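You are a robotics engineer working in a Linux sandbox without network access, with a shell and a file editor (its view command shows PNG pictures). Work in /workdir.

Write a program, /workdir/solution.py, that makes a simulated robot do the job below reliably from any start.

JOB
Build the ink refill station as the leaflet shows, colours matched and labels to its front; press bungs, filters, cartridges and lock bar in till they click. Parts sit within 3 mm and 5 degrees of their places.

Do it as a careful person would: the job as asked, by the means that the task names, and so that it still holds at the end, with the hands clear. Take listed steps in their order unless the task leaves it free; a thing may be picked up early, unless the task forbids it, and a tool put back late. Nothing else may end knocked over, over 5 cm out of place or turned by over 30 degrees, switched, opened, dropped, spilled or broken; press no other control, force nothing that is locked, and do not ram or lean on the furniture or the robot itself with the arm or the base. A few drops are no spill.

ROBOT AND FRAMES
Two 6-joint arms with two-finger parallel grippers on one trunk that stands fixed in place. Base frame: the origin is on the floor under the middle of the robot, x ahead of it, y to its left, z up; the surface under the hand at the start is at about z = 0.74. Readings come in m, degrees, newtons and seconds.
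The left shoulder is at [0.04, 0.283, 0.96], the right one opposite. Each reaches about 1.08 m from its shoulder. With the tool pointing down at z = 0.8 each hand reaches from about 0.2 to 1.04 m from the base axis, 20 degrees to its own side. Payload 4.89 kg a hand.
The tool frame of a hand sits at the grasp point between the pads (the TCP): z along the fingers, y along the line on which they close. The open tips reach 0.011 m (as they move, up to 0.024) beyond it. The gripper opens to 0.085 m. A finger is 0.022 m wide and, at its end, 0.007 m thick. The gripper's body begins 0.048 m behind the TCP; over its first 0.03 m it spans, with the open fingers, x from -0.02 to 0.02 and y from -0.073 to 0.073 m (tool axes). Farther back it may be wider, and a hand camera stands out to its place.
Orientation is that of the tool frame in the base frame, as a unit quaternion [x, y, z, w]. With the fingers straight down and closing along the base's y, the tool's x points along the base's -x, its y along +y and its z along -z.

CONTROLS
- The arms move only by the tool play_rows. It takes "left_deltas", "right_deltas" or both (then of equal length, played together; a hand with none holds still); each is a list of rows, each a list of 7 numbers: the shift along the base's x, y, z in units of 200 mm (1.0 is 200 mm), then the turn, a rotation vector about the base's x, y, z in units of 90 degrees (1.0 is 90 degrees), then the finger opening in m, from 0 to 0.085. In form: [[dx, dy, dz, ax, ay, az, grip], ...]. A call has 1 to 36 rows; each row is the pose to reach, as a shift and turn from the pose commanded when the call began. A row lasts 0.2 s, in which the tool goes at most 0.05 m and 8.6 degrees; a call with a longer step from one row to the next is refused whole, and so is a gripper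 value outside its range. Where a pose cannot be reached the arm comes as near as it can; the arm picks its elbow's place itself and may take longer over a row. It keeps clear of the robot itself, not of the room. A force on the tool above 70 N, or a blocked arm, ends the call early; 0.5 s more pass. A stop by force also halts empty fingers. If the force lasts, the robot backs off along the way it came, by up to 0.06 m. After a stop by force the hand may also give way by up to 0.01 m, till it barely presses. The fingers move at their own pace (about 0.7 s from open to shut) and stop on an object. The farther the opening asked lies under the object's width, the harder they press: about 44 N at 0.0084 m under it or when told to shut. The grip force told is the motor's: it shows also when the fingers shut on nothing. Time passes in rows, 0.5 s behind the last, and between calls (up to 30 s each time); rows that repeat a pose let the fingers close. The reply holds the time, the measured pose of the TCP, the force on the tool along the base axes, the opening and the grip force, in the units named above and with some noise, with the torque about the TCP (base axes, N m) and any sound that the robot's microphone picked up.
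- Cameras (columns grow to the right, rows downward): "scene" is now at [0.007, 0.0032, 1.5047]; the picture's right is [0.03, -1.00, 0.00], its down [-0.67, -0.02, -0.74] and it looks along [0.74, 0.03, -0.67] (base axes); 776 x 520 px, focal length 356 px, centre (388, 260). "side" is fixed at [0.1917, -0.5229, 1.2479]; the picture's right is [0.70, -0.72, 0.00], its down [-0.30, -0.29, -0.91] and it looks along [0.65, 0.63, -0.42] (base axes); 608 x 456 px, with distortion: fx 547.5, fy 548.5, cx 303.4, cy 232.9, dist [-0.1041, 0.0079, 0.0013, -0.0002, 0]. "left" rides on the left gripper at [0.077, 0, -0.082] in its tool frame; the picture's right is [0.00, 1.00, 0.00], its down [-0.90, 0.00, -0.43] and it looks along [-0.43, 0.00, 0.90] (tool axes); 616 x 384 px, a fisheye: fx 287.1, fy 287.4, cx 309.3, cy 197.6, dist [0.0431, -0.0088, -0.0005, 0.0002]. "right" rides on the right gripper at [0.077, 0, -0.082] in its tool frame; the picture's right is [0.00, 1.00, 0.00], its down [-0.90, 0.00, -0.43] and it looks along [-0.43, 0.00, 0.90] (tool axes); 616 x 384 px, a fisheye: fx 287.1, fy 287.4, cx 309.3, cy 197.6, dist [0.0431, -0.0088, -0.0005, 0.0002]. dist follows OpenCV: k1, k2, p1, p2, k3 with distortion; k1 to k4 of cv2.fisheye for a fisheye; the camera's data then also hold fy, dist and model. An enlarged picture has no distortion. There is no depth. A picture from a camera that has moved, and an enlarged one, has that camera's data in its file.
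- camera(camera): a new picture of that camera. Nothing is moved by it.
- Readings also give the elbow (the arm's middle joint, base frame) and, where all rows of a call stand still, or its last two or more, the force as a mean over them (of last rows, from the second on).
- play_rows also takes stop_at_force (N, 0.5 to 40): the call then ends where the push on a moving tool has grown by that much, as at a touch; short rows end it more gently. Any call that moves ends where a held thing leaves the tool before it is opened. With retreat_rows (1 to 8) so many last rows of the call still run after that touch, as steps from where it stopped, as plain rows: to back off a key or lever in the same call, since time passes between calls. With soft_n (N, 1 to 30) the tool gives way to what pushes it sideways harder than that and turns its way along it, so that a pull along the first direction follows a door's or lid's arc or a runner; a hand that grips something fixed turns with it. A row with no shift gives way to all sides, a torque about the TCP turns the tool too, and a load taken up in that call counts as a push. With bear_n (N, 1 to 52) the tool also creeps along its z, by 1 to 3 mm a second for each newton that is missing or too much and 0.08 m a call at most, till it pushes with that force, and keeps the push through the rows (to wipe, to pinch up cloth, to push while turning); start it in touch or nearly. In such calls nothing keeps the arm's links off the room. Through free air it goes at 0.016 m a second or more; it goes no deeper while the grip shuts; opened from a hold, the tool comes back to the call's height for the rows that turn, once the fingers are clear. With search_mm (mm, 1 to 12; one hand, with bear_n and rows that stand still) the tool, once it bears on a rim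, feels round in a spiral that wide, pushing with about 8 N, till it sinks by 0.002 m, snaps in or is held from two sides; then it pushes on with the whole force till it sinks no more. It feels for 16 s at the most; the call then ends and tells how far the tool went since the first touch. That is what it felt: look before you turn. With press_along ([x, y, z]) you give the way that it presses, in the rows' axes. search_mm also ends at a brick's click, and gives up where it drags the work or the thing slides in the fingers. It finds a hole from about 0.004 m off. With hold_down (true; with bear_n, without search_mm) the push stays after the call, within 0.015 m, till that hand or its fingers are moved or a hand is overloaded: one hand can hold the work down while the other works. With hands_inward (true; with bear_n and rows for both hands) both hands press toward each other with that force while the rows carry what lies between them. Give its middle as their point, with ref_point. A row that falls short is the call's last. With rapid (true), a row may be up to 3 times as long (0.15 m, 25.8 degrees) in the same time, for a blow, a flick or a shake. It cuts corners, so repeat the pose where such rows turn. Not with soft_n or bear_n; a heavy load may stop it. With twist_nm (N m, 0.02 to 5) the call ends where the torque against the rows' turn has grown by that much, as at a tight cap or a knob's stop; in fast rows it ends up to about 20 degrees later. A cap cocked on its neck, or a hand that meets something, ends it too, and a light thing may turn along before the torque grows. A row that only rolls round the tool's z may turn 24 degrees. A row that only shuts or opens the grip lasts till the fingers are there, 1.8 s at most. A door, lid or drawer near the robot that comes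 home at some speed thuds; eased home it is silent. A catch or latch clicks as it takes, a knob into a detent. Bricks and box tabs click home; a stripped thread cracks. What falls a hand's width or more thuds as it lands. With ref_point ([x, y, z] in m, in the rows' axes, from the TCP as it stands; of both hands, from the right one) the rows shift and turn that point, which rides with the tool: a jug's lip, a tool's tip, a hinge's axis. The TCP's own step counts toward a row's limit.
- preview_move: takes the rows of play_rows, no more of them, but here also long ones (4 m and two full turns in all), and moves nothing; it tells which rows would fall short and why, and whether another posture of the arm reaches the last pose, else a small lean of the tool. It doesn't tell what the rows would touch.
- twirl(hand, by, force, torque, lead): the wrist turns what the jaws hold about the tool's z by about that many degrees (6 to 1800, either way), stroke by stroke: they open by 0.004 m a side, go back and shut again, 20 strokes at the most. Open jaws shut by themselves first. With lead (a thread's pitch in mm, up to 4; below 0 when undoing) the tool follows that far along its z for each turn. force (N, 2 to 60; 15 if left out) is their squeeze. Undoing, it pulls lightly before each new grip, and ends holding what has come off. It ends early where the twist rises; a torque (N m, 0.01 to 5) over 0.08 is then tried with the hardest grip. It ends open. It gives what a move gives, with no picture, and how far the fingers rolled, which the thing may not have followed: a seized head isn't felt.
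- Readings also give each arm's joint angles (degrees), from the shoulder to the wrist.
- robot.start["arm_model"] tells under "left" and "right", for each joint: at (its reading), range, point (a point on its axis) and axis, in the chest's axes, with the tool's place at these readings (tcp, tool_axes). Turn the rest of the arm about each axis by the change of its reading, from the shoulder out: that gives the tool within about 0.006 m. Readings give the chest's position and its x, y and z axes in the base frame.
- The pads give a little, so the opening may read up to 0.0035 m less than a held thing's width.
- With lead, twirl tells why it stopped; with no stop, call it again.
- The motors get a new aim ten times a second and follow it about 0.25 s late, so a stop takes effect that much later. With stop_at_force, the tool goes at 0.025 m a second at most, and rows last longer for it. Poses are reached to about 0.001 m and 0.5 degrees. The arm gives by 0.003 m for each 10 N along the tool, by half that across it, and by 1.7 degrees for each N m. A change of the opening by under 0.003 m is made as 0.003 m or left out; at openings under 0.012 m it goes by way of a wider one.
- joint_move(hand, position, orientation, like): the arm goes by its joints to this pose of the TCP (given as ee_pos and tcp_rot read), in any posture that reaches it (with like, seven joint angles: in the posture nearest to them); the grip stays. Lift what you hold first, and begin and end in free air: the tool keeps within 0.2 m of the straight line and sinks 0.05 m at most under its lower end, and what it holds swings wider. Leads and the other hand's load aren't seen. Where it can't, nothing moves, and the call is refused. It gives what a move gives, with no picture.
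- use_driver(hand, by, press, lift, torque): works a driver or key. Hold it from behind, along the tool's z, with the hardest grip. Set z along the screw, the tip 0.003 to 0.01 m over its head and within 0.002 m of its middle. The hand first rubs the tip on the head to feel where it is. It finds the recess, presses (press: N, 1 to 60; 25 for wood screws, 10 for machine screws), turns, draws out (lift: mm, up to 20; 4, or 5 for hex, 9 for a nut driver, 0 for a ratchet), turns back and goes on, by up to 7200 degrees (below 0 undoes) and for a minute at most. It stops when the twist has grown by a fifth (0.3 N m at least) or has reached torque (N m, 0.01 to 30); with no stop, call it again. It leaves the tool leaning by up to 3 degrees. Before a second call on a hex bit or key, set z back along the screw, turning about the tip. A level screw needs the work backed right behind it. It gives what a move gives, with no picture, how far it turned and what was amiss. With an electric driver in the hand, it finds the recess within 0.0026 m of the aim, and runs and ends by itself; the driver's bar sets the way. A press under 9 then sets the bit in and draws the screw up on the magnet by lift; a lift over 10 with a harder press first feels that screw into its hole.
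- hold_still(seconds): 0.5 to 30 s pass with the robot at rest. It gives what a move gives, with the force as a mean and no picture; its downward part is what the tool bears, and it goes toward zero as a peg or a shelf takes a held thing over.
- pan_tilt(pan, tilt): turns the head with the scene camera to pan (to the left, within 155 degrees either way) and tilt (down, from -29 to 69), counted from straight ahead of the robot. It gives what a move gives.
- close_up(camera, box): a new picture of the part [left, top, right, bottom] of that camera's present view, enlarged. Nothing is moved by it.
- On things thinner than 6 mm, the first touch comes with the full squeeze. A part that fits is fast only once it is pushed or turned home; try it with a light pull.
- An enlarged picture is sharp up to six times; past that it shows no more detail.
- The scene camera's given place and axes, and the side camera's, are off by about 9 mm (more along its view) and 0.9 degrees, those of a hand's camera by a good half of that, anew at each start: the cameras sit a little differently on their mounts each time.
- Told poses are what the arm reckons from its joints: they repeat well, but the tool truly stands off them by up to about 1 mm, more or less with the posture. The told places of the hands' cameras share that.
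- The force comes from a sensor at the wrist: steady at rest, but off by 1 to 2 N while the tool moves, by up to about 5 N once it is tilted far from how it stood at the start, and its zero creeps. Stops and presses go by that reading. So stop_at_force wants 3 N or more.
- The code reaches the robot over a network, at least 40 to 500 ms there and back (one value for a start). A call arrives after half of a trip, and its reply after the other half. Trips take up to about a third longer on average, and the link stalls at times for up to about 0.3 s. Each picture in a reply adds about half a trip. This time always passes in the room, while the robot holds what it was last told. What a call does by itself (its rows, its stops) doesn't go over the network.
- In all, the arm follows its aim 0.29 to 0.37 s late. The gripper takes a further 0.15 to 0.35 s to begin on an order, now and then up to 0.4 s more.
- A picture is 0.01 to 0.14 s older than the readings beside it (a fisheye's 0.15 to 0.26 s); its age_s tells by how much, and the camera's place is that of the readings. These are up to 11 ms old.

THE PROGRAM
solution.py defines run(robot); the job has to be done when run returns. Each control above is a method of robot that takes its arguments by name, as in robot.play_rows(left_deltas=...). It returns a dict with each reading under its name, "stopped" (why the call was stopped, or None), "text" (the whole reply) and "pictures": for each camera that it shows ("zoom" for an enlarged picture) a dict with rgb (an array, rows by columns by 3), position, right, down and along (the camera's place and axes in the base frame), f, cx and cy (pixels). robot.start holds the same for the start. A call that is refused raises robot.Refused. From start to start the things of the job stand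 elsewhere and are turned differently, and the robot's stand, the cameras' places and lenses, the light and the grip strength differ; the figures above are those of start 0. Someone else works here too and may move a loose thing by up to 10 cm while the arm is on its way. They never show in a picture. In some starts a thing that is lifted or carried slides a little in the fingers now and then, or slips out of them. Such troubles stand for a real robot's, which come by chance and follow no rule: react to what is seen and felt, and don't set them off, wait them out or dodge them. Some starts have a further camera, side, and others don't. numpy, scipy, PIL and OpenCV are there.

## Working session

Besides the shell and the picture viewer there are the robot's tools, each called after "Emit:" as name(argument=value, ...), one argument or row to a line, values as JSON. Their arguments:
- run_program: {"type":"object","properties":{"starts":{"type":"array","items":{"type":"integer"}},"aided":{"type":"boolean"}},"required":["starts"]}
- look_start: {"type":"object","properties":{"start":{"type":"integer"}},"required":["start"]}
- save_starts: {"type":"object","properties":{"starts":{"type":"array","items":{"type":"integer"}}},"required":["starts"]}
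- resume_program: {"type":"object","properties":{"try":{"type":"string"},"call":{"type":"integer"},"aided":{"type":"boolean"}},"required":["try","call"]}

Start 0 reads:
t: 0.0
left_ee_pos: [0.5174, 0.2166, 1.0701]
left_tcp_rot: [0.001, 1.0, 0.0, 0.001]
left_force: [0.0, 0.0, 0.0]
left_ft_torque: [0.0, 0.0, 0.0]
left_width: 0.0852
left_grasp_force: 0.0
left_joint angles: [8.4, -0.4, 0.0, 101.2, 100.8, 90.0, 8.4]
left_elbow: [0.056, 0.414, 1.3849]
right_ee_pos: [0.6967, -0.2871, 0.9986]
right_tcp_rot: [0.001, 1.0, 0.001, 0.0]
right_force: [0.0, 0.0, 0.0]
right_ft_torque: [0.0, 0.0, 0.0]
right_width: 0.0852
right_grasp_force: 0.0
right_joint angles: [-0.1, 22.3, 0.0, 84.4, 106.7, 89.9, 0.0]
right_elbow: [0.2211, -0.413, 1.3529]
chest position: [0.0, 0.0, 0.9599]
chest axes: [[1.0, -0.0004, 0.0], [0.0004, 1.0, 0.0], [0.0, 0.0, 1.0]]
head pan, tilt: [2.0, 42.1]
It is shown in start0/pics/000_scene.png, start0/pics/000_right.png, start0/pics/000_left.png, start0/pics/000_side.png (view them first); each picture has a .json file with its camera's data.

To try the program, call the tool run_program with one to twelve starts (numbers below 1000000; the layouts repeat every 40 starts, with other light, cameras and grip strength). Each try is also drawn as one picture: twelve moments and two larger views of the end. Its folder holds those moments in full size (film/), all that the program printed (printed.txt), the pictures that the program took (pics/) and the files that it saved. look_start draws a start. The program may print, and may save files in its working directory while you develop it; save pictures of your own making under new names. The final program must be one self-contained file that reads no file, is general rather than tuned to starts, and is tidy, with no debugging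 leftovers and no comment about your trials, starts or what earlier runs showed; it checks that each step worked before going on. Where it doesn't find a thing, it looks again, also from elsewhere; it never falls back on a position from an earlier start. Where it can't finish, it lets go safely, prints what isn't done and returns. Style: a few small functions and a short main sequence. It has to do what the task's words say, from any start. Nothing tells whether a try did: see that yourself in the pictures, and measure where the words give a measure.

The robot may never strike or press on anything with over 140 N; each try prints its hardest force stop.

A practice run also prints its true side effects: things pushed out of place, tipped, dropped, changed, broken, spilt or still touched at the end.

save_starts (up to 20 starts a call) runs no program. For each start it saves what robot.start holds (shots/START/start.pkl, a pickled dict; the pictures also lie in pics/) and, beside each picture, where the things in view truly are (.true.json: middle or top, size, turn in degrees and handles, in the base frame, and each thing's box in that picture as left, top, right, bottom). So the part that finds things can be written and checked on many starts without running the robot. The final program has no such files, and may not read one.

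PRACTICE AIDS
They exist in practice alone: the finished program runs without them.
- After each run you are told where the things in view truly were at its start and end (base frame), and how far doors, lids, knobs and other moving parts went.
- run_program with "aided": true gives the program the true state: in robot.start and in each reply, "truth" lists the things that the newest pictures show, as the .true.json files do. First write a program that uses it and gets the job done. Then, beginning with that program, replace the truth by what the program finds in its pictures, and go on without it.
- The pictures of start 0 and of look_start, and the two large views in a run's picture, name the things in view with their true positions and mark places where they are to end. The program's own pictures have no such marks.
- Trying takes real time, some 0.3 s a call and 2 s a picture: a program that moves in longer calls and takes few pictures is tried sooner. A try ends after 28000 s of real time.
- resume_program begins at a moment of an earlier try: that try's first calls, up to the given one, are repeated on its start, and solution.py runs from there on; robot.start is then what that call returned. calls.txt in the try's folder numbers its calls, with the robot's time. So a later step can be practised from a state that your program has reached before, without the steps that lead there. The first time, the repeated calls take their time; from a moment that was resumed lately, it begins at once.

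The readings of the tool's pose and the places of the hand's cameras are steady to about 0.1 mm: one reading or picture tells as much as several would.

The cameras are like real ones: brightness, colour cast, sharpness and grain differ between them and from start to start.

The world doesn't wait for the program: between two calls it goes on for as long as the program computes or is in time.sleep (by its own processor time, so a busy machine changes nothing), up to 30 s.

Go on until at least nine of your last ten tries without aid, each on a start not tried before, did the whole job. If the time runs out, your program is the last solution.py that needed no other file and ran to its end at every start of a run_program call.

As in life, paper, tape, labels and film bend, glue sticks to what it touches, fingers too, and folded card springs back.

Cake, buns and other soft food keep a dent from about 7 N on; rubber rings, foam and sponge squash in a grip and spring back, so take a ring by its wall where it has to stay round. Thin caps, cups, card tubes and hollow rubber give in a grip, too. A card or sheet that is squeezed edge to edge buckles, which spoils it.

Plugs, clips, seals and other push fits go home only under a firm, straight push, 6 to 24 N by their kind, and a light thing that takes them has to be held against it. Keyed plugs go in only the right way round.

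```bash
cd /workdir; ls -laR . | head -50; cat start0/pics/*.json; nproc; free -g; python3 -c "import cv2, numpy, scipy; print(cv2.__version__, numpy.__version__, scipy.__version__)"
```

```text
.:
total 16
drwxr-xr-x  4 agent agent 4096 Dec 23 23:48 .
drwxr-xr-x 22 root  root  4096 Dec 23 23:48 ..
drwxr-xr-x  2 agent agent 4096 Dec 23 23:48 pics
drwxr-xr-x  3 agent agent 4096 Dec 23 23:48 start0

./pics:
total 8
drwxr-xr-x 2 agent agent 4096 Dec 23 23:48 .
drwxr-xr-x 4 agent agent 4096 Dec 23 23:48 ..

./start0:
total 12
drwxr-xr-x 3 agent agent 4096 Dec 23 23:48 .
drwxr-xr-x 4 agent agent 4096 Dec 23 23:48 ..
drwxr-xr-x 2 agent agent 4096 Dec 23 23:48 pics

./start0/pics:
total 1464
drwxr-xr-x 2 agent agent   4096 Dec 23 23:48 .
drwxr-xr-x 3 agent agent   4096 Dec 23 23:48 ..
-rw-r--r-- 1 agent agent    272 Jan  1  1970 000_left.json
-rw-r--r-- 1 agent agent 342205 Jan  1  1970 000_left.png
-rw-r--r-- 1 agent agent    273 Jan  1  1970 000_right.json
-rw-r--r-- 1 agent agent 289215 Jan  1  1970 000_right.png
-rw-r--r-- 1 agent agent    195 Jan  1  1970 000_scene.json
-rw-r--r-- 1 agent agent 469230 Jan  1  1970 000_scene.png
-rw-r--r-- 1 agent agent    277 Jan  1  1970 000_side.json
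-rw-r--r-- 1 agent agent 365753 Jan  1  1970 000_side.png
{"position": [0.4399, 0.2162, 1.1518], "right": [0.0014, 1.0, 0.0002], "down": [0.9023, -0.0012, 0.4311], "along": [0.4311, -0.0004, -0.9023], "f": 287.1, "cx": 309.3, "cy": 197.6, "fy": 287.4, "dist": [0.0431, -0.0088, -0.0005, 0.0002], "model": "fisheye", "age_s": 0.24}{"position": [0.6196, -0.2871, 1.0808], "right": [0.0013, 1.0, 0.0023], "down": [0.9029, -0.0023, 0.4298], "along": [0.4298, 0.0015, -0.9029], "f": 287.1, "cx": 309.3, "cy": 197.6, "fy": 287.4, "dist": [0.0431, -0.0088, -0.0005, 0.0002], "model": "fisheye", "age_s": 0.188}{"position": [0.007, 0.0032, 1.5047], "right": [0.0347, -0.9994, 0.0], "down": [-0.6696, -0.0232, -0.7423], "along": [0.7419, 0.0257, -0.67], "f": 355.6, "cx": 388.0, "cy": 260.0, "age_s": 0.019}{"position": [0.1917, -0.5229, 1.2479], "right": [0.6956, -0.7185, 0.0], "down": [-0.3042, -0.2945, -0.906], "along": [0.6509, 0.6302, -0.4234], "f": 547.5, "cx": 303.4, "cy": 232.9, "fy": 548.5, "dist": [-0.1041, 0.0079, 0.0013, -0.0002, 0], "model": "radial", "age_s": 0.022}2
               total        used        free      shared  buff/cache   available
Mem:               3           0           3           0           0           3
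Swap:              0           0           0
4.12.0 2.3.5 1.16.1
```

View /workdir/start0/pics/000_scene.png

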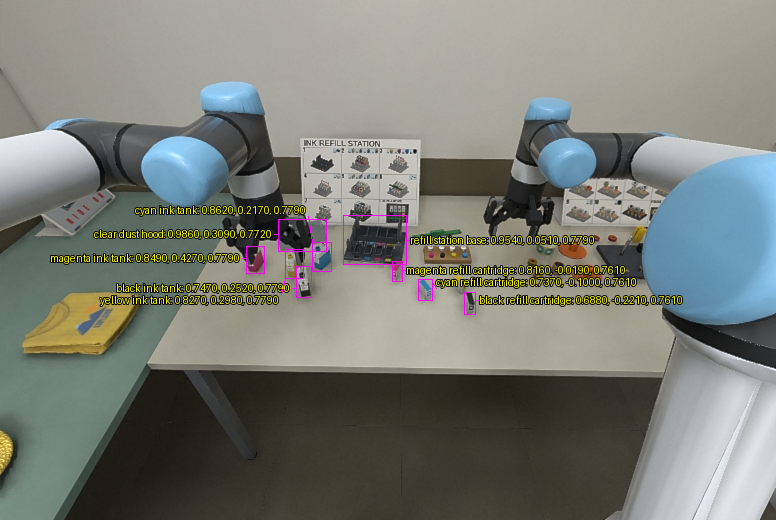

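View /workdir/start0/pics/000_right.png

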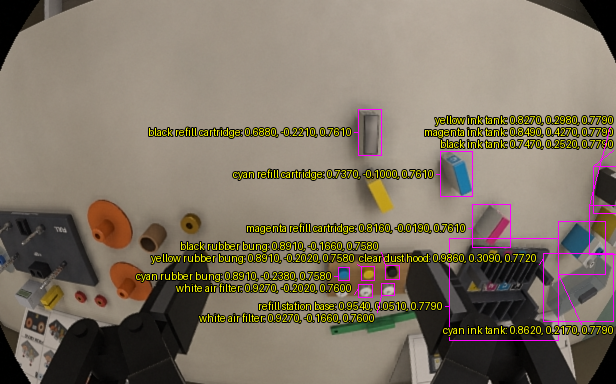

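View /workdir/start0/pics/000_left.png

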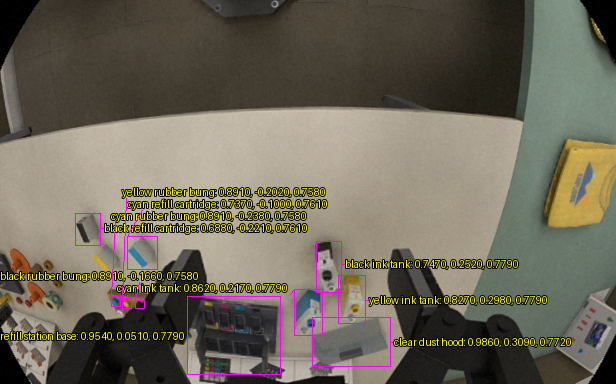

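View /workdir/start0/pics/000_side.png

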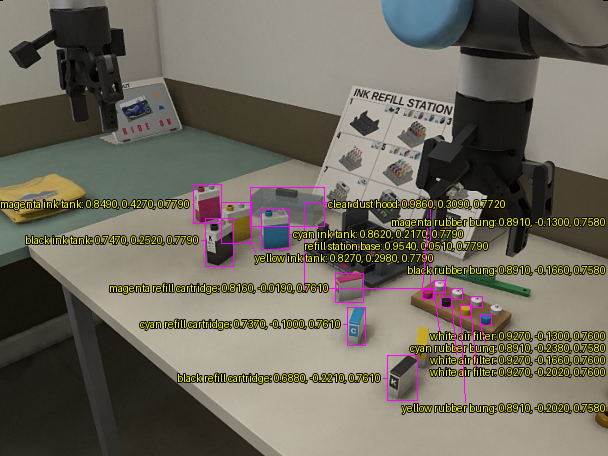

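Emit:
save_starts(
  starts=[0,1,2,3,4,5,6,7,8,9,10,11,12,13,14,15,16,17,18,19],
)

```text
shots/0: start.pkl, pics/000_scene.true.json, pics/000_right.true.json, pics/000_left.true.json, pics/000_side.true.json
shots/1: start.pkl, pics/000_scene.true.json, pics/000_right.true.json, pics/000_left.true.json, pics/000_side.true.json
shots/2: start.pkl, pics/000_scene.true.json, pics/000_right.true.json, pics/000_left.true.json, pics/000_side.true.json
shots/3: start.pkl, pics/000_scene.true.json, pics/000_right.true.json, pics/000_left.true.json, pics/000_side.true.json
shots/4: start.pkl, pics/000_scene.true.json, pics/000_right.true.json, pics/000_left.true.json, pics/000_side.true.json
shots/5: start.pkl, pics/000_scene.true.json, pics/000_right.true.json, pics/000_left.true.json, pics/000_side.true.json
shots/6: start.pkl, pics/000_scene.true.json, pics/000_right.true.json, pics/000_left.true.json, pics/000_side.true.json
shots/7: start.pkl, pics/000_scene.true.json, pics/000_right.true.json, pics/000_left.true.json, pics/000_side.true.json
shots/8: start.pkl, pics/000_scene.true.json, pics/000_right.true.json, pics/000_left.true.json, pics/000_side.true.json
shots/9: start.pkl, pics/000_scene.true.json, pics/000_right.true.json, pics/000_left.true.json, pics/000_side.true.json
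shots/10: start.pkl, pics/000_scene.true.json, pics/000_right.true.json, pics/000_left.true.json, pics/000_side.true.json
shots/11: start.pkl, pics/000_scene.true.json, pics/000_right.true.json, pics/000_left.true.json, pics/000_side.true.json
shots/12: start.pkl, pics/000_scene.true.json, pics/000_right.true.json, pics/000_left.true.json, pics/000_side.true.json
shots/13: start.pkl, pics/000_scene.true.json, pics/000_right.true.json, pics/000_left.true.json, pics/000_side.true.json
shots/14: start.pkl, pics/000_scene.true.json, pics/000_right.true.json, pics/000_left.true.json, pics/000_side.true.json
shots/15: start.pkl, pics/000_scene.true.json, pics/000_right.true.json, pics/000_left.true.json, pics/000_side.true.json
shots/16: start.pkl, pics/000_scene.true.json, pics/000_right.true.json, pics/000_left.true.json, pics/000_side.true.json
shots/17: start.pkl, pics/000_scene.true.json, pics/000_right.true.json, pics/000_left.true.json, pics/000_side.true.json
shots/18: start.pkl, pics/000_scene.true.json, pics/000_right.true.json, pics/000_left.true.json, pics/000_side.true.json
shots/19: start.pkl, pics/000_scene.true.json, pics/000_right.true.json, pics/000_left.true.json, pics/000_side.true.json
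```

```bash
cd /workdir; ls -la shots/0 shots/0/pics; cat shots/0/pics/000_side.true.json; echo; python3 -c "
import pickle
d=pickle.load(open('shots/0/start.pkl','rb'))
for k,v in d.items():
    if k!='pictures': print(k,':',v)
for k,v in d['pictures'].items():
    print(k,{a:(b if a!='rgb' else b.shape) for a,b in v.items()})
"
```

```text
shots/0:
total 3400
drwxr-xr-x  3 agent agent    4096 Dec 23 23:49 .
drwxr-xr-x 22 agent agent    4096 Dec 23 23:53 ..
drwxr-xr-x  2 agent agent    4096 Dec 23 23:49 pics
-rw-r--r--  1 agent agent 3466941 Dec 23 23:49 start.pkl

shots/0/pics:
total 1448
drwxr-xr-x 2 agent agent   4096 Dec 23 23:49 .
drwxr-xr-x 3 agent agent   4096 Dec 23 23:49 ..
-rw-r--r-- 1 agent agent    272 Jan  1  1970 000_left.json
-rw-r--r-- 1 agent agent 342765 Jan  1  1970 000_left.png
-rw-r--r-- 1 agent agent   2718 Jan  1  1970 000_left.true.json
-rw-r--r-- 1 agent agent    273 Jan  1  1970 000_right.json
-rw-r--r-- 1 agent agent 269843 Jan  1  1970 000_right.png
-rw-r--r-- 1 agent agent   2835 Jan  1  1970 000_right.true.json
-rw-r--r-- 1 agent agent    195 Jan  1  1970 000_scene.json
-rw-r--r-- 1 agent agent 478697 Jan  1  1970 000_scene.png
-rw-r--r-- 1 agent agent   2690 Jan  1  1970 000_scene.true.json
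-rw-r--r-- 1 agent agent    277 Jan  1  1970 000_side.json
-rw-r--r-- 1 agent agent 347213 Jan  1  1970 000_side.png
-rw-r--r-- 1 agent agent   2893 Jan  1  1970 000_side.true.json
{"time_s": 0.0, "things": [{"name": "refill station base", "centre": [0.954, 0.051, 0.779], "size": [0.19, 0.164, 0.078], "yaw": -97.0, "tilt": 0, "foot_top_z": [0.74, 0.818], "box": [304, 202, 430, 288]}, {"name": "black ink tank", "centre": [0.747, 0.252, 0.779], "size": [0.028, 0.052, 0.079], "yaw": -74.0, "tilt": 0, "foot_top_z": [0.74, 0.819], "box": [205, 218, 233, 266]}, {"name": "cyan ink tank", "centre": [0.862, 0.217, 0.779], "size": [0.028, 0.052, 0.079], "yaw": -121.0, "tilt": 0, "foot_top_z": [0.74, 0.819], "box": [261, 209, 289, 249]}, {"name": "magenta ink tank", "centre": [0.849, 0.427, 0.779], "size": [0.028, 0.052, 0.079], "yaw": -101.0, "tilt": 0, "foot_top_z": [0.74, 0.819], "box": [193, 184, 221, 223]}, {"name": "yellow ink tank", "centre": [0.827, 0.298, 0.779], "size": [0.028, 0.052, 0.079], "yaw": -101.0, "tilt": 0, "foot_top_z": [0.74, 0.819], "box": [221, 202, 251, 243]}, {"name": "clear dust hood", "centre": [0.986, 0.309, 0.772], "size": [0.156, 0.065, 0.064], "yaw": -67.0, "tilt": 0, "foot_top_z": [0.74, 0.804], "box": [250, 187, 324, 226]}, {"name": "black rubber bung", "centre": [0.891, -0.166, 0.758], "size": [0.016, 0.016, 0.019], "yaw": -90.0, "tilt": 0, "foot_top_z": [0.749, 0.768], "box": [441, 297, 451, 307]}, {"name": "white air filter", "centre": [0.927, -0.13, 0.76], "size": [0.018, 0.018, 0.023], "yaw": -90.0, "tilt": 0, "foot_top_z": [0.749, 0.772], "box": [434, 280, 445, 292]}, {"name": "black refill cartridge", "centre": [0.688, -0.221, 0.761], "size": [0.016, 0.044, 0.042], "yaw": -87.0, "tilt": 0, "foot_top_z": [0.74, 0.782], "box": [387, 355, 417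, 400]}, {"name": "cyan rubber bung", "centre": [0.891, -0.238, 0.758], "size": [0.016, 0.016, 0.019], "yaw": -90.0, "tilt": 0, "foot_top_z": [0.749, 0.768], "box": [480, 314, 491, 325]}, {"name": "white air filter", "centre": [0.927, -0.166, 0.76], "size": [0.018, 0.018, 0.023], "yaw": -90.0, "tilt": 0, "foot_top_z": [0.749, 0.772], "box": [451, 288, 462, 299]}, {"name": "cyan refill cartridge", "centre": [0.737, -0.1, 0.761], "size": [0.016, 0.044, 0.042], "yaw": -62.0, "tilt": 0, "foot_top_z": [0.74, 0.782], "box": [347, 307, 365, 345]}, {"name": "magenta rubber bung", "centre": [0.891, -0.13, 0.758], "size": [0.016, 0.016, 0.019], "yaw": -90.0, "tilt": 0, "foot_top_z": [0.749, 0.768], "box": [422, 289, 433, 299]}, {"name": "white air filter", "centre": [0.927, -0.202, 0.76], "size": [0.018, 0.018, 0.023], "yaw": -90.0, "tilt": 0, "foot_top_z": [0.749, 0.772], "box": [470, 296, 482, 307]}, {"name": "magenta refill cartridge", "centre": [0.816, -0.019, 0.761], "size": [0.016, 0.044, 0.042], "yaw": -115.0, "tilt": 0, "foot_top_z": [0.74, 0.782], "box": [335, 273, 363, 302]}, {"name": "yellow rubber bung", "centre": [0.891, -0.202, 0.758], "size": [0.016, 0.016, 0.019], "yaw": -90.0, "tilt": 0, "foot_top_z": [0.749, 0.768], "box": [460, 305, 471, 316]}]}
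stopped : None
text : t: 0.0
left_ee_pos: [0.5174, 0.2166, 1.0701]
left_tcp_rot: [0.001, 1.0, 0.0, 0.001]
left_force: [0.0, 0.0, 0.0]
left_ft_torque: [0.0, 0.0, 0.0]
left_width: 0.0852
left_grasp_force: 0.0
left_joint angles: [8.4, -0.4, 0.0, 101.2, 100.8, 90.0, 8.4]
left_elbow: [0.056, 0.414, 1.3849]
right_ee_pos: [0.6967, -0.2871, 0.9986]
right_tcp_rot: [0.001, 1.0, 0.001, 0.0]
right_force: [0.0, 0.0, 0.0]
right_ft_torque: [0.0, 0.0, 0.0]
right_width: 0.0852
right_grasp_force: 0.0
right_joint angles: [-0.1, 22.3, 0.0, 84.4, 106.7, 89.9, 0.0]
right_elbow: [0.2211, -0.413, 1.3529]
chest position: [0.0, 0.0, 0.9599]
chest axes: [[1.0, -0.0004, 0.0], [0.0004, 1.0, 0.0], [0.0, 0.0, 1.0]]
head pan, tilt: [2.0, 42.1]
t : 0.0
left_ee_pos : [0.5174, 0.2166, 1.0701]
left_tcp_rot : [0.001, 1.0, 0.0, 0.001]
left_force : [0.0, 0.0, 0.0]
left_ft_torque : [0.0, 0.0, 0.0]
left_width : 0.0852
left_grasp_force : 0.0
left_joint angles : [8.4, -0.4, 0.0, 101.2, 100.8, 90.0, 8.4]
left_elbow : [0.056, 0.414, 1.3849]
right_ee_pos : [0.6967, -0.2871, 0.9986]
right_tcp_rot : [0.001, 1.0, 0.001, 0.0]
right_force : [0.0, 0.0, 0.0]
right_ft_torque : [0.0, 0.0, 0.0]
right_width : 0.0852
right_grasp_force : 0.0
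right_joint angles : [-0.1, 22.3, 0.0, 84.4, 106.7, 89.9, 0.0]
right_elbow : [0.2211, -0.413, 1.3529]
chest position : [0.0, 0.0, 0.9599]
chest axes : [[1.0, -0.0004, 0.0], [0.0004, 1.0, 0.0], [0.0, 0.0, 1.0]]
head pan, tilt : [2.0, 42.1]
arm_model : {'left': {'at': [8.45, -0.45, 0.0, 101.21, 100.81, 90.0, 8.36], 'range': [[-170.0, 170.0], [-95.0, 112.0], [0.0, 0.0], [2.0, 164.0], [-66.0, 273.0], [-170.0, 170.0], [-175.0, 175.0]], 'point': [[0.06, 0.42, 0.0], [0.0397, 0.2835, 0.0], [0.0397, 0.2835, 0.0], [0.0557, 0.4136, 0.425], [0.4366, 0.357, 0.3518], [0.418, 0.2314, 0.3518], [0.517, 0.2167, 0.2519]], 'axis': [[0.0, 0.0, -1.0], [0.1469, 0.9892, 0.0], [0.0, 0.0, 0.0], [0.1469, 0.9892, 0.0], [-0.1469, -0.9892, 0.0], [0.9892, -0.1469, 0.0009], [-0.0009, 0.0001, 1.0]], 'slides': [False, False, False, False, False, False, False], 'tcp': [0.5171, 0.2166, 0.1098], 'tool_axes': [[-1.0, 0.0015, -0.0009], [0.0015, 1.0, -0.0001], [0.0009, -0.0001, -1.0]]}, 'right': {'at': [-0.12, 22.28, 0.0, 84.43, 106.67, 89.89, -0.04], 'range': [[-170.0, 170.0], [-95.0, 112.0], [0.0, 0.0], [2.0, 164.0], [-66.0, 273.0], [-170.0, 170.0], [-175.0, 175.0]], 'point': [[0.06, -0.42, 0.0], [0.0603, -0.282, 0.0], [0.0603, -0.282, 0.0], [0.2211, -0.4133, 0.3933], [0.5966, -0.4142, 0.2806], [0.5969, -0.2872, 0.2806], [0.6968, -0.2872, 0.1806]], 'axis': [[0.0, 0.0, 1.0], [0.0021, 1.0, 0.0], [0.0, 0.0, 0.0], [0.0021, 1.0, 0.0], [-0.0021, -1.0, 0.0], [-1.0, 0.0021, 0.0006], [-0.0006, 0.0019, -1.0]], 'slides': [False, False, False, False, False, False, False], 'tcp': [0.6967, -0.2869, 0.0385], 'tool_axes': [[-1.0, 0.0014, 0.0006], [0.0014, 1.0, 0.0019], [-0.0006, 0.0019, -1.0]]}}
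scene {'position': array([0.007 , 0.0032, 1.5047]), 'right': array([ 0.0347, -0.9994,  0.    ]), 'down': array([-0.6696, -0.0232, -0.7423]), 'along': array([ 0.7419,  0.0257, -0.67  ]), 'f': 355.6, 'cx': 388.0, 'cy': 260.0, 'age_s': 0.019, 'rgb': (520, 776, 3)}
right {'position': array([ 0.6196, -0.2871,  1.0808]), 'right': array([0.0013, 1.    , 0.0023]), 'down': array([ 0.9029, -0.0023,  0.4298]), 'along': array([ 0.4298,  0.0015, -0.9029]), 'f': 287.1, 'cx': 309.3, 'cy': 197.6, 'fy': 287.4, 'dist': array([ 0.0431, -0.0088, -0.0005,  0.0002]), 'model': 'fisheye', 'age_s': 0.188, 'rgb': (384, 616, 3)}
left {'position': array([0.4399, 0.2162, 1.1518]), 'right': array([1.4e-03, 1.0e+00, 2.0e-04]), 'down': array([ 0.9023, -0.0012,  0.4311]), 'along': array([ 4.311e-01, -4.000e-04, -9.023e-01]), 'f': 287.1, 'cx': 309.3, 'cy': 197.6, 'fy': 287.4, 'dist': array([ 0.0431, -0.0088, -0.0005,  0.0002]), 'model': 'fisheye', 'age_s': 0.24, 'rgb': (384, 616, 3)}
side {'position': array([ 0.1917, -0.5229,  1.2479]), 'right': array([ 0.6956, -0.7185,  0.    ]), 'down': array([-0.3042, -0.2945, -0.906 ]), 'along': array([ 0.6509,  0.6302, -0.4234]), 'f': 547.5, 'cx': 303.4, 'cy': 232.9, 'fy': 548.5, 'dist': array([-0.1041,  0.0079,  0.0013, -0.0002,  0.    ]), 'model': 'radial', 'age_s': 0.022, 'rgb': (456, 608, 3)}
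```

Emit:
save_starts(
  starts=[20,21,22,23,24,25,26,27,28,29,30,31,32,33,34,35,36,37,38,39],
)

```text
shots/20: start.pkl, pics/000_scene.true.json, pics/000_right.true.json, pics/000_left.true.json, pics/000_side.true.json
shots/21: start.pkl, pics/000_scene.true.json, pics/000_right.true.json, pics/000_left.true.json, pics/000_side.true.json
shots/22: start.pkl, pics/000_scene.true.json, pics/000_right.true.json, pics/000_left.true.json, pics/000_side.true.json
shots/23: start.pkl, pics/000_scene.true.json, pics/000_right.true.json, pics/000_left.true.json, pics/000_side.true.json
shots/24: start.pkl, pics/000_scene.true.json, pics/000_right.true.json, pics/000_left.true.json, pics/000_side.true.json
shots/25: start.pkl, pics/000_scene.true.json, pics/000_right.true.json, pics/000_left.true.json, pics/000_side.true.json
shots/26: start.pkl, pics/000_scene.true.json, pics/000_right.true.json, pics/000_left.true.json, pics/000_side.true.json
shots/27: start.pkl, pics/000_scene.true.json, pics/000_right.true.json, pics/000_left.true.json, pics/000_side.true.json
shots/28: start.pkl, pics/000_scene.true.json, pics/000_right.true.json, pics/000_left.true.json, pics/000_side.true.json
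shots/29: start.pkl, pics/000_scene.true.json, pics/000_right.true.json, pics/000_left.true.json, pics/000_side.true.json
shots/30: start.pkl, pics/000_scene.true.json, pics/000_right.true.json, pics/000_left.true.json, pics/000_side.true.json
shots/31: start.pkl, pics/000_scene.true.json, pics/000_right.true.json, pics/000_left.true.json, pics/000_side.true.json
shots/32: start.pkl, pics/000_scene.true.json, pics/000_right.true.json, pics/000_left.true.json, pics/000_side.true.json
shots/33: start.pkl, pics/000_scene.true.json, pics/000_right.true.json, pics/000_left.true.json, pics/000_side.true.json
shots/34: start.pkl, pics/000_scene.true.json, pics/000_right.true.json, pics/000_left.true.json, pics/000_side.true.json
shots/35: start.pkl, pics/000_scene.true.json, pics/000_right.true.json, pics/000_left.true.json, pics/000_side.true.json
shots/36: start.pkl, pics/000_scene.true.json, pics/000_right.true.json, pics/000_left.true.json, pics/000_side.true.json
shots/37: start.pkl, pics/000_scene.true.json, pics/000_right.true.json, pics/000_left.true.json, pics/000_side.true.json
shots/38: start.pkl, pics/000_scene.true.json, pics/000_right.true.json, pics/000_left.true.json, pics/000_side.true.json
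shots/39: start.pkl, pics/000_scene.true.json, pics/000_right.true.json, pics/000_left.true.json, pics/000_side.true.json
```

```bash
cd /workdir; cat > solution.py <<'E'
import pickle
def run(robot):
    print(robot.start.get("truth"))
    r = robot.close_up(camera="scene", box=[295,130,430,230])
    r = robot.close_up(camera="side", box=[310,80,470,220])
    r = robot.close_up(camera="scene", box=[320,200,450,290])
    r = robot.close_up(camera="side", box=[180,170,330,280])
    r = robot.close_up(camera="side", box=[400,250,540,350])
    r = robot.close_up(camera="side", box=[300,260,450,410])
    print(r["text"])
    print({k:v for k,v in r["pictures"]["zoom"].items() if k!="rgb"}, r["pictures"]["zoom"]["rgb"].shape)
E
python3 - <<'E'
import json,glob,pickle
for s in range(40):
    T={}
    for f in glob.glob(f'/workdir/shots/{s}/pics/*.true.json'):
        for t in json.load(open(f))['things']:
            T[(t['name'],tuple(t['centre']))]=t
    d=pickle.load(open(f'/workdir/shots/{s}/start.pkl','rb'))
    print('---',s,list(d['pictures']),d['left_ee_pos'],d['right_ee_pos'])
    if s<4:
      for k in sorted(T): 
        t=T[k];print('  ',t['name'],t['centre'],t['size'],t['yaw'],t['tilt'],t['foot_top_z'],{a:b for a,b in t.items() if a not in('name','centre','size','yaw','tilt','foot_top_z','box')})
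E
```

```text
--- 0 ['scene', 'right', 'left', 'side'] [0.5174, 0.2166, 1.0701] [0.6967, -0.2871, 0.9986]
   black ink tank [0.747, 0.252, 0.779] [0.028, 0.052, 0.079] -74.0 0 [0.74, 0.819] {}
   black refill cartridge [0.688, -0.221, 0.761] [0.016, 0.044, 0.042] -87.0 0 [0.74, 0.782] {}
   black rubber bung [0.891, -0.166, 0.758] [0.016, 0.016, 0.019] -90.0 0 [0.749, 0.768] {}
   clear dust hood [0.986, 0.309, 0.772] [0.156, 0.065, 0.064] -67.0 0 [0.74, 0.804] {}
   cyan ink tank [0.862, 0.217, 0.779] [0.028, 0.052, 0.079] -121.0 0 [0.74, 0.819] {}
   cyan refill cartridge [0.737, -0.1, 0.761] [0.016, 0.044, 0.042] -62.0 0 [0.74, 0.782] {}
   cyan rubber bung [0.891, -0.238, 0.758] [0.016, 0.016, 0.019] -90.0 0 [0.749, 0.768] {}
   magenta ink tank [0.849, 0.427, 0.779] [0.028, 0.052, 0.079] -101.0 0 [0.74, 0.819] {}
   magenta refill cartridge [0.816, -0.019, 0.761] [0.016, 0.044, 0.042] -115.0 0 [0.74, 0.782] {}
   magenta rubber bung [0.891, -0.13, 0.758] [0.016, 0.016, 0.019] -90.0 0 [0.749, 0.768] {}
   refill station base [0.954, 0.051, 0.779] [0.19, 0.164, 0.078] -97.0 0 [0.74, 0.818] {}
   white air filter [0.927, -0.202, 0.76] [0.018, 0.018, 0.023] -90.0 0 [0.749, 0.772] {}
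   white air filter [0.927, -0.166, 0.76] [0.018, 0.018, 0.023] -90.0 0 [0.749, 0.772] {}
   white air filter [0.927, -0.13, 0.76] [0.018, 0.018, 0.023] -90.0 0 [0.749, 0.772] {}
   yellow ink tank [0.827, 0.298, 0.779] [0.028, 0.052, 0.079] -101.0 0 [0.74, 0.819] {}
   yellow rubber bung [0.891, -0.202, 0.758] [0.016, 0.016, 0.019] -90.0 0 [0.749, 0.768] {}
--- 1 ['scene', 'right', 'left', 'side'] [0.6012, 0.2456, 1.0357] [0.5282, -0.1881, 1.0381]
   black ink tank [0.761, 0.236, 0.779] [0.028, 0.052, 0.079] -104.0 0 [0.74, 0.819] {}
   black refill cartridge [0.715, -0.113, 0.761] [0.016, 0.044, 0.042] -113.0 0 [0.74, 0.782] {}
   black rubber bung [0.899, -0.168, 0.758] [0.016, 0.016, 0.019] -96.0 0 [0.749, 0.768] {}
   clear dust hood [0.962, 0.271, 0.772] [0.156, 0.065, 0.064] -116.0 0 [0.74, 0.804] {}
   cyan ink tank [0.745, 0.158, 0.779] [0.028, 0.052, 0.079] -70.0 0 [0.74, 0.819] {}
   cyan refill cartridge [0.722, -0.036, 0.761] [0.016, 0.044, 0.042] -66.0 0 [0.74, 0.782] {}
   cyan rubber bung [0.892, -0.24, 0.758] [0.016, 0.016, 0.019] -96.0 0 [0.749, 0.768] {}
   magenta ink tank [0.758, 0.377, 0.779] [0.028, 0.052, 0.079] -93.0 0 [0.74, 0.819] {}
   magenta refill cartridge [0.831, -0.128, 0.761] [0.016, 0.044, 0.042] -78.0 0 [0.74, 0.782] {}
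   magenta rubber bung [0.903, -0.132, 0.758] [0.016, 0.016, 0.019] -96.0 0 [0.749, 0.768] {}
   refill station base [0.947, 0.048, 0.779] [0.19, 0.164, 0.078] -79.0 0 [0.74, 0.818] {}
   white air filter [0.931, -0.207, 0.76] [0.018, 0.018, 0.023] -96.0 0 [0.749, 0.772] {}
   white air filter [0.935, -0.172, 0.76] [0.018, 0.018, 0.023] -96.0 0 [0.749, 0.772] {}
   white air filter [0.938, -0.136, 0.76] [0.018, 0.018, 0.023] -96.0 0 [0.749, 0.772] {}
   yellow ink tank [0.85, 0.249, 0.779] [0.028, 0.052, 0.079] -109.0 0 [0.74, 0.819] {}
   yellow rubber bung [0.895, -0.204, 0.758] [0.016, 0.016, 0.019] -96.0 0 [0.749, 0.768] {}
--- 2 ['scene', 'right', 'left', 'side'] [0.5037, 0.2465, 1.082] [0.6569, -0.3538, 1.0194]
   black ink tank [0.739, 0.333, 0.779] [0.028, 0.052, 0.079] -99.0 0 [0.74, 0.819] {}
   black refill cartridge [0.743, -0.208, 0.761] [0.016, 0.044, 0.042] -101.0 0 [0.74, 0.782] {}
   black rubber bung [0.893, -0.128, 0.758] [0.016, 0.016, 0.019] -86.0 0 [0.749, 0.768] {}
   clear dust hood [0.94, 0.312, 0.772] [0.156, 0.065, 0.064] -87.0 0 [0.74, 0.804] {}
   cyan ink tank [0.854, 0.221, 0.779] [0.028, 0.052, 0.079] -116.0 0 [0.74, 0.819] {}
   cyan refill cartridge [0.747, -0.139, 0.761] [0.016, 0.044, 0.042] -115.0 0 [0.74, 0.782] {}
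   cyan rubber bung [0.898, -0.2, 0.758] [0.016, 0.016, 0.019] -86.0 0 [0.749, 0.768] {}
   magenta ink tank [0.746, 0.403, 0.779] [0.028, 0.052, 0.079] -83.0 0 [0.74, 0.819] {}
   magenta refill cartridge [0.702, -0.018, 0.761] [0.016, 0.044, 0.042] -89.0 0 [0.74, 0.782] {}
   magenta rubber bung [0.891, -0.092, 0.758] [0.016, 0.016, 0.019] -86.0 0 [0.749, 0.768] {}
   refill station base [0.902, 0.067, 0.779] [0.19, 0.164, 0.078] -96.0 0 [0.74, 0.818] {}
   white air filter [0.927, -0.09, 0.76] [0.018, 0.018, 0.023] -86.0 0 [0.749, 0.772] {}
   white air filter [0.929, -0.126, 0.76] [0.018, 0.018, 0.023] -86.0 0 [0.749, 0.772] {}
   white air filter [0.932, -0.162, 0.76] [0.018, 0.018, 0.023] -86.0 0 [0.749, 0.772] {}
   yellow ink tank [0.792, 0.278, 0.779] [0.028, 0.052, 0.079] -85.0 0 [0.74, 0.819] {}
   yellow rubber bung [0.896, -0.164, 0.758] [0.016, 0.016, 0.019] -86.0 0 [0.749, 0.768] {}
--- 3 ['scene', 'right', 'left', 'side'] [0.6409, 0.3127, 1.0285] [0.6198, -0.3439, 1.0341]
   black ink tank [0.763, 0.307, 0.779] [0.028, 0.052, 0.079] -113.0 0 [0.74, 0.819] {}
   black refill cartridge [0.746, -0.217, 0.761] [0.016, 0.044, 0.042] -107.0 0 [0.74, 0.782] {}
   black rubber bung [0.878, -0.168, 0.758] [0.016, 0.016, 0.019] -92.0 0 [0.749, 0.768] {}
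   clear dust hood [0.971, 0.26, 0.772] [0.156, 0.065, 0.064] -84.0 0 [0.74, 0.804] {}
   cyan ink tank [0.777, 0.19, 0.779] [0.028, 0.052, 0.079] -112.0 0 [0.74, 0.819] {}
   cyan refill cartridge [0.734, -0.066, 0.761] [0.016, 0.044, 0.042] -70.0 0 [0.74, 0.782] {}
   cyan rubber bung [0.875, -0.24, 0.758] [0.016, 0.016, 0.019] -92.0 0 [0.749, 0.768] {}
   magenta ink tank [0.795, 0.43, 0.779] [0.028, 0.052, 0.079] -115.0 0 [0.74, 0.819] {}
   magenta refill cartridge [0.787, -0.022, 0.761] [0.016, 0.044, 0.042] -96.0 0 [0.74, 0.782] {}
   magenta rubber bung [0.879, -0.132, 0.758] [0.016, 0.016, 0.019] -92.0 0 [0.749, 0.768] {}
   refill station base [0.913, 0.056, 0.779] [0.19, 0.164, 0.078] -93.0 0 [0.74, 0.818] {}
   white air filter [0.912, -0.205, 0.76] [0.018, 0.018, 0.023] -92.0 0 [0.749, 0.772] {}
   white air filter [0.914, -0.169, 0.76] [0.018, 0.018, 0.023] -92.0 0 [0.749, 0.772] {}
   white air filter [0.915, -0.134, 0.76] [0.018, 0.018, 0.023] -92.0 0 [0.749, 0.772] {}
   yellow ink tank [0.879, 0.257, 0.779] [0.028, 0.052, 0.079] -64.0 0 [0.74, 0.819] {}
   yellow rubber bung [0.876, -0.204, 0.758] [0.016, 0.016, 0.019] -92.0 0 [0.749, 0.768] {}
--- 4 ['scene', 'right', 'left', 'side'] [0.6736, 0.2268, 1.047] [0.6371, -0.2848, 1.0151]
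--- 5 ['scene', 'right', 'left', 'side'] [0.5377, 0.1577, 1.0478] [0.58, -0.3455, 1.0839]
--- 6 ['scene', 'right', 'left', 'side'] [0.6753, 0.2669, 0.9921] [0.6254, -0.2965, 1.0151]
--- 7 ['scene', 'right', 'left', 'side'] [0.5092, 0.2351, 1.0919] [0.6149, -0.2497, 1.0087]
--- 8 ['scene', 'right', 'left', 'side'] [0.5339, 0.1712, 1.052] [0.5098, -0.2344, 1.0269]
--- 9 ['scene', 'right', 'left', 'side'] [0.5329, 0.1749, 1.0591] [0.5094, -0.2341, 1.0206]
--- 10 ['scene', 'right', 'left', 'side'] [0.5288, 0.1858, 1.0735] [0.5728, -0.2679, 1.0229]
--- 11 ['scene', 'right', 'left', 'side'] [0.5803, 0.279, 1.0172] [0.5961, -0.2484, 1.0198]
--- 12 ['scene', 'right', 'left', 'side'] [0.5145, 0.2224, 0.9988] [0.5246, -0.1989, 1.0698]
--- 13 ['scene', 'right', 'left', 'side'] [0.3899, 0.6097, 0.9978] [0.5911, -0.3037, 1.0409]
--- 14 ['scene', 'right', 'left', 'side'] [0.6246, 0.2788, 0.9955] [0.6786, -0.3438, 1.0065]
--- 15 ['scene', 'right', 'left', 'side'] [0.6272, 0.2473, 1.0617] [0.6364, -0.3654, 1.0007]
--- 16 ['scene', 'right', 'left', 'side'] [0.3963, 0.599, 0.9955] [0.5242, -0.1975, 1.0292]
--- 17 ['scene', 'right', 'left', 'side'] [0.5325, 0.1754, 1.0442] [0.6657, -0.2423, 1.0041]
--- 18 ['scene', 'right', 'left', 'side'] [0.5085, 0.2362, 1.0823] [0.552, -0.3068, 1.0773]
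--- 19 ['scene', 'right', 'left', 'side'] [0.5589, 0.2477, 1.0477] [0.6074, -0.3036, 1.0823]
--- 20 ['scene', 'right', 'left', 'side'] [0.6096, 0.2671, 1.0321] [0.5928, -0.2594, 1.0304]
--- 21 ['scene', 'right', 'left', 'side'] [0.6548, 0.2172, 1.0478] [0.6129, -0.2394, 1.006]
--- 22 ['scene', 'right', 'left', 'side'] [0.7139, 0.2827, 1.0159] [0.543, -0.2445, 0.9893]
--- 23 ['scene', 'right', 'left', 'side'] [0.5928, 0.2776, 1.0565] [0.609, -0.229, 1.0792]
--- 24 ['scene', 'right', 'left', 'side'] [0.6244, 0.2442, 0.9974] [0.5277, -0.2756, 1.0671]
--- 25 ['scene', 'right', 'left', 'side'] [0.7134, 0.2501, 0.9978] [0.6995, -0.2865, 0.9969]
--- 26 ['scene', 'right', 'left', 'side'] [0.3935, 0.6062, 1.0226] [0.617, -0.3541, 1.0877]
--- 27 ['scene', 'right', 'left', 'side'] [0.6148, 0.2015, 1.0277] [0.5478, -0.3066, 1.0159]
--- 28 ['scene', 'right', 'left', 'side'] [0.7138, 0.3262, 1.012] [0.6292, -0.2359, 1.0929]
--- 29 ['scene', 'right', 'left', 'side'] [0.5372, 0.1604, 1.0663] [0.5821, -0.3194, 1.0123]
--- 30 ['scene', 'right', 'left', 'side'] [0.5529, 0.2589, 1.0397] [0.61, -0.3307, 1.0778]
--- 31 ['scene', 'right', 'left', 'side'] [0.5176, 0.2149, 1.0654] [0.5753, -0.2981, 1.0785]
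--- 32 ['scene', 'right', 'left', 'side'] [0.5323, 0.1778, 1.021] [0.6448, -0.2581, 0.9872]
--- 33 ['scene', 'right', 'left', 'side'] [0.5993, 0.1631, 1.049] [0.6062, -0.2615, 1.0251]
--- 34 ['scene', 'right', 'left', 'side'] [0.6292, 0.2324, 1.0963] [0.5668, -0.3367, 0.991]
--- 35 ['scene', 'right', 'left', 'side'] [0.6583, 0.261, 1.0209] [0.6718, -0.3048, 1.0552]
--- 36 ['scene', 'right', 'left', 'side'] [0.503, 0.2474, 1.0855] [0.594, -0.2904, 1.0252]
--- 37 ['scene', 'right', 'left', 'side'] [0.5414, 0.1442, 1.0579] [0.505, -0.2435, 1.0894]
--- 38 ['scene', 'right', 'left', 'side'] [0.6116, 0.3253, 0.9999] [0.5293, -0.1838, 1.0732]
--- 39 ['scene', 'right', 'left', 'side'] [0.6378, 0.1868, 0.9924] [0.5302, -0.1807, 1.0631]
```

Emit:
run_program(
  starts=[0],
  aided=true,
)

```text
start 0: the program ran to its end; ended at 1 s after 6 calls; force stops 0; side effects: none; picture: runs/003_start0/film.png
truly, at the start (base frame, m): refill station base middle [0.954, 0.051, 0.779], turned -97.0 degrees; black ink tank middle [0.747, 0.252, 0.779], turned -74.0 degrees; cyan ink tank middle [0.862, 0.217, 0.779], turned -121.0 degrees; magenta ink tank middle [0.849, 0.427, 0.779], turned -101.0 degrees; yellow ink tank middle [0.827, 0.298, 0.779], turned -101.0 degrees; clear dust hood middle [0.986, 0.309, 0.772], turned -67.0 degrees; black rubber bung middle [0.891, -0.166, 0.758], turned -90.0 degrees; white air filter middle [0.927, -0.13, 0.76], turned -90.0 degrees; black refill cartridge middle [0.688, -0.221, 0.761], turned -87.0 degrees; cyan rubber bung middle [0.891, -0.238, 0.758], turned -90.0 degrees; white air filter middle [0.927, -0.166, 0.76], turned -90.0 degrees; cyan refill cartridge middle [0.737, -0.1, 0.761], turned -62.0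 degrees; magenta rubber bung middle [0.891, -0.13, 0.758], turned -90.0 degrees; white air filter middle [0.927, -0.202, 0.76], turned -90.0 degrees; magenta refill cartridge middle [0.816, -0.019, 0.761], turned -115.0 degrees; yellow rubber bung middle [0.891, -0.202, 0.758], turned -90.0 degrees
truly, at the end (base frame, m): refill station base middle [0.954, 0.051, 0.779], turned -97.0 degrees; black ink tank middle [0.747, 0.252, 0.779], turned -74.0 degrees; cyan ink tank middle [0.862, 0.217, 0.779], turned -121.0 degrees; magenta ink tank middle [0.849, 0.427, 0.779], turned -101.0 degrees; yellow ink tank middle [0.827, 0.298, 0.779], turned -101.0 degrees; clear dust hood middle [0.986, 0.309, 0.772], turned -67.0 degrees; black rubber bung middle [0.891, -0.166, 0.758], turned -90.0 degrees; white air filter middle [0.927, -0.13, 0.76], turned -90.0 degrees; black refill cartridge middle [0.688, -0.221, 0.761], turned -87.0 degrees; cyan rubber bung middle [0.891, -0.238, 0.758], turned -90.0 degrees; white air filter middle [0.927, -0.166, 0.76], turned -90.0 degrees; cyan refill cartridge middle [0.737, -0.1, 0.761], turned -62.0 degrees; magenta rubber bung middle [0.891, -0.13, 0.758], turned -90.0 degrees; white air filter middle [0.927, -0.202, 0.76], turned -90.0 degrees; magenta refill cartridge middle [0.816, -0.019, 0.761], turned -115.0 degrees; yellow rubber bung middle [0.891, -0.202, 0.758], turned -90.0 degrees
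2, 0.779], 'size': [0.028, 0.052, 0.079], 'yaw': -74.0, 'tilt': 0, 'foot_top_z': [0.74, 0.819]}, {'name': 'cyan ink tank', 'centre': [0.862, 0.217, 0.779], 'size': [0.028, 0.052, 0.079], 'yaw': -121.0, 'tilt': 0, 'foot_top_z': [0.74, 0.819]}, {'name': 'magenta ink tank', 'centre': [0.849, 0.427, 0.779], 'size': [0.028, 0.052, 0.079], 'yaw': -101.0, 'tilt': 0, 'foot_top_z': [0.74, 0.819]}, {'name': 'yellow ink tank', 'centre': [0.827, 0.298, 0.779], 'size': [0.028, 0.052, 0.079], 'yaw': -101.0, 'tilt': 0, 'foot_top_z': [0.74, 0.819]}, {'name': 'clear dust hood', 'centre': [0.986, 0.309, 0.772], 'size': [0.156, 0.065, 0.064], 'yaw': -67.0, 'tilt': 0, 'foot_top_z': [0.74, 0.804]}, {'name': 'black rubber bung', 'centre': [0.891, -0.166, 0.758], 'size': [0.016, 0.016, 0.019], 'yaw': -90.0, 'tilt': 0, 'foot_top_z': [0.749, 0.768]}, {'name': 'white air filter', 'centre': [0.927, -0.13, 0.76], 'size': [0.018, 0.018, 0.023], 'yaw': -90.0, 'tilt': 0, 'foot_top_z': [0.749, 0.772]}, {'name': 'black refill cartridge', 'centre': [0.688, -0.221, 0.761], 'size': [0.016, 0.044, 0.042], 'yaw': -87.0, 'tilt': 0, 'foot_top_z': [0.74, 0.782]}, {'name': 'cyan rubber bung', 'centre': [0.891, -0.238, 0.758], 'size': [0.016, 0.016, 0.019], 'yaw': -90.0, 'tilt': 0, 'foot_top_z': [0.749, 0.768]}, {'name': 'white air filter', 'centre': [0.927, -0.166, 0.76], 'size': [0.018, 0.018, 0.023], 'yaw': -90.0, 'tilt': 0, 'foot_top_z': [0.749, 0.772]}, {'name': 'cyan refill cartridge', 'centre': [0.737, -0.1, 0.761], 'size': [0.016, 0.044, 0.042], 'yaw': -62.0, 'tilt': 0, 'foot_top_z': [0.74, 0.782]}, {'name': 'magenta rubber bung', 'centre': [0.891, -0.13, 0.758], 'size': [0.016, 0.016, 0.019], 'yaw': -90.0, 'tilt': 0, 'foot_top_z': [0.749, 0.768]}, {'name': 'white air filter', 'centre': [0.927, -0.202, 0.76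], 'size': [0.018, 0.018, 0.023], 'yaw': -90.0, 'tilt': 0, 'foot_top_z': [0.749, 0.772]}, {'name': 'magenta refill cartridge', 'centre': [0.816, -0.019, 0.761], 'size': [0.016, 0.044, 0.042], 'yaw': -115.0, 'tilt': 0, 'foot_top_z': [0.74, 0.782]}, {'name': 'yellow rubber bung', 'centre': [0.891, -0.202, 0.758], 'size': [0.016, 0.016, 0.019], 'yaw': -90.0, 'tilt': 0, 'foot_top_z': [0.749, 0.768]}]
2.97 times; it has an f, cx and cy of its own
{'position': array([ 0.1917, -0.5229,  1.2479]), 'right': array([ 0.6956, -0.7185,  0.    ]), 'down': array([-0.3042, -0.2945, -0.906 ]), 'along': array([ 0.6509,  0.6302, -0.4234]), 'f': 1628.1, 'cx': 86.9, 'cy': -80.6, 'age_s': 0.043} (454, 608, 3)
```

```bash
cd /workdir; ls -R runs/003_start0; cat runs/003_start0/calls.txt
```

```text
runs/003_start0:
calls.txt
film
film.png
pics
printed.txt
solution.py

runs/003_start0/film:
00_0s.png
01_0s.png
02_0s.png
03_0s.png
04_0s.png
05_0s.png
06_1s.png
07_1s.png
08_1s.png
09_1s.png
10_1s.png
11_1s.png

runs/003_start0/pics:
000_left.json
000_left.png
000_right.json
000_right.png
000_scene.json
000_scene.png
000_side.json
000_side.png
001_zoom.json
001_zoom.png
002_zoom.json
002_zoom.png
003_zoom.json
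003_zoom.png
004_zoom.json
004_zoom.png
005_zoom.json
005_zoom.png
006_zoom.json
006_zoom.png
1 0.1 s close_up
2 0.2 s close_up
3 0.4 s close_up
4 0.5 s close_up
5 0.7 s close_up
6 0.8 s close_up
```

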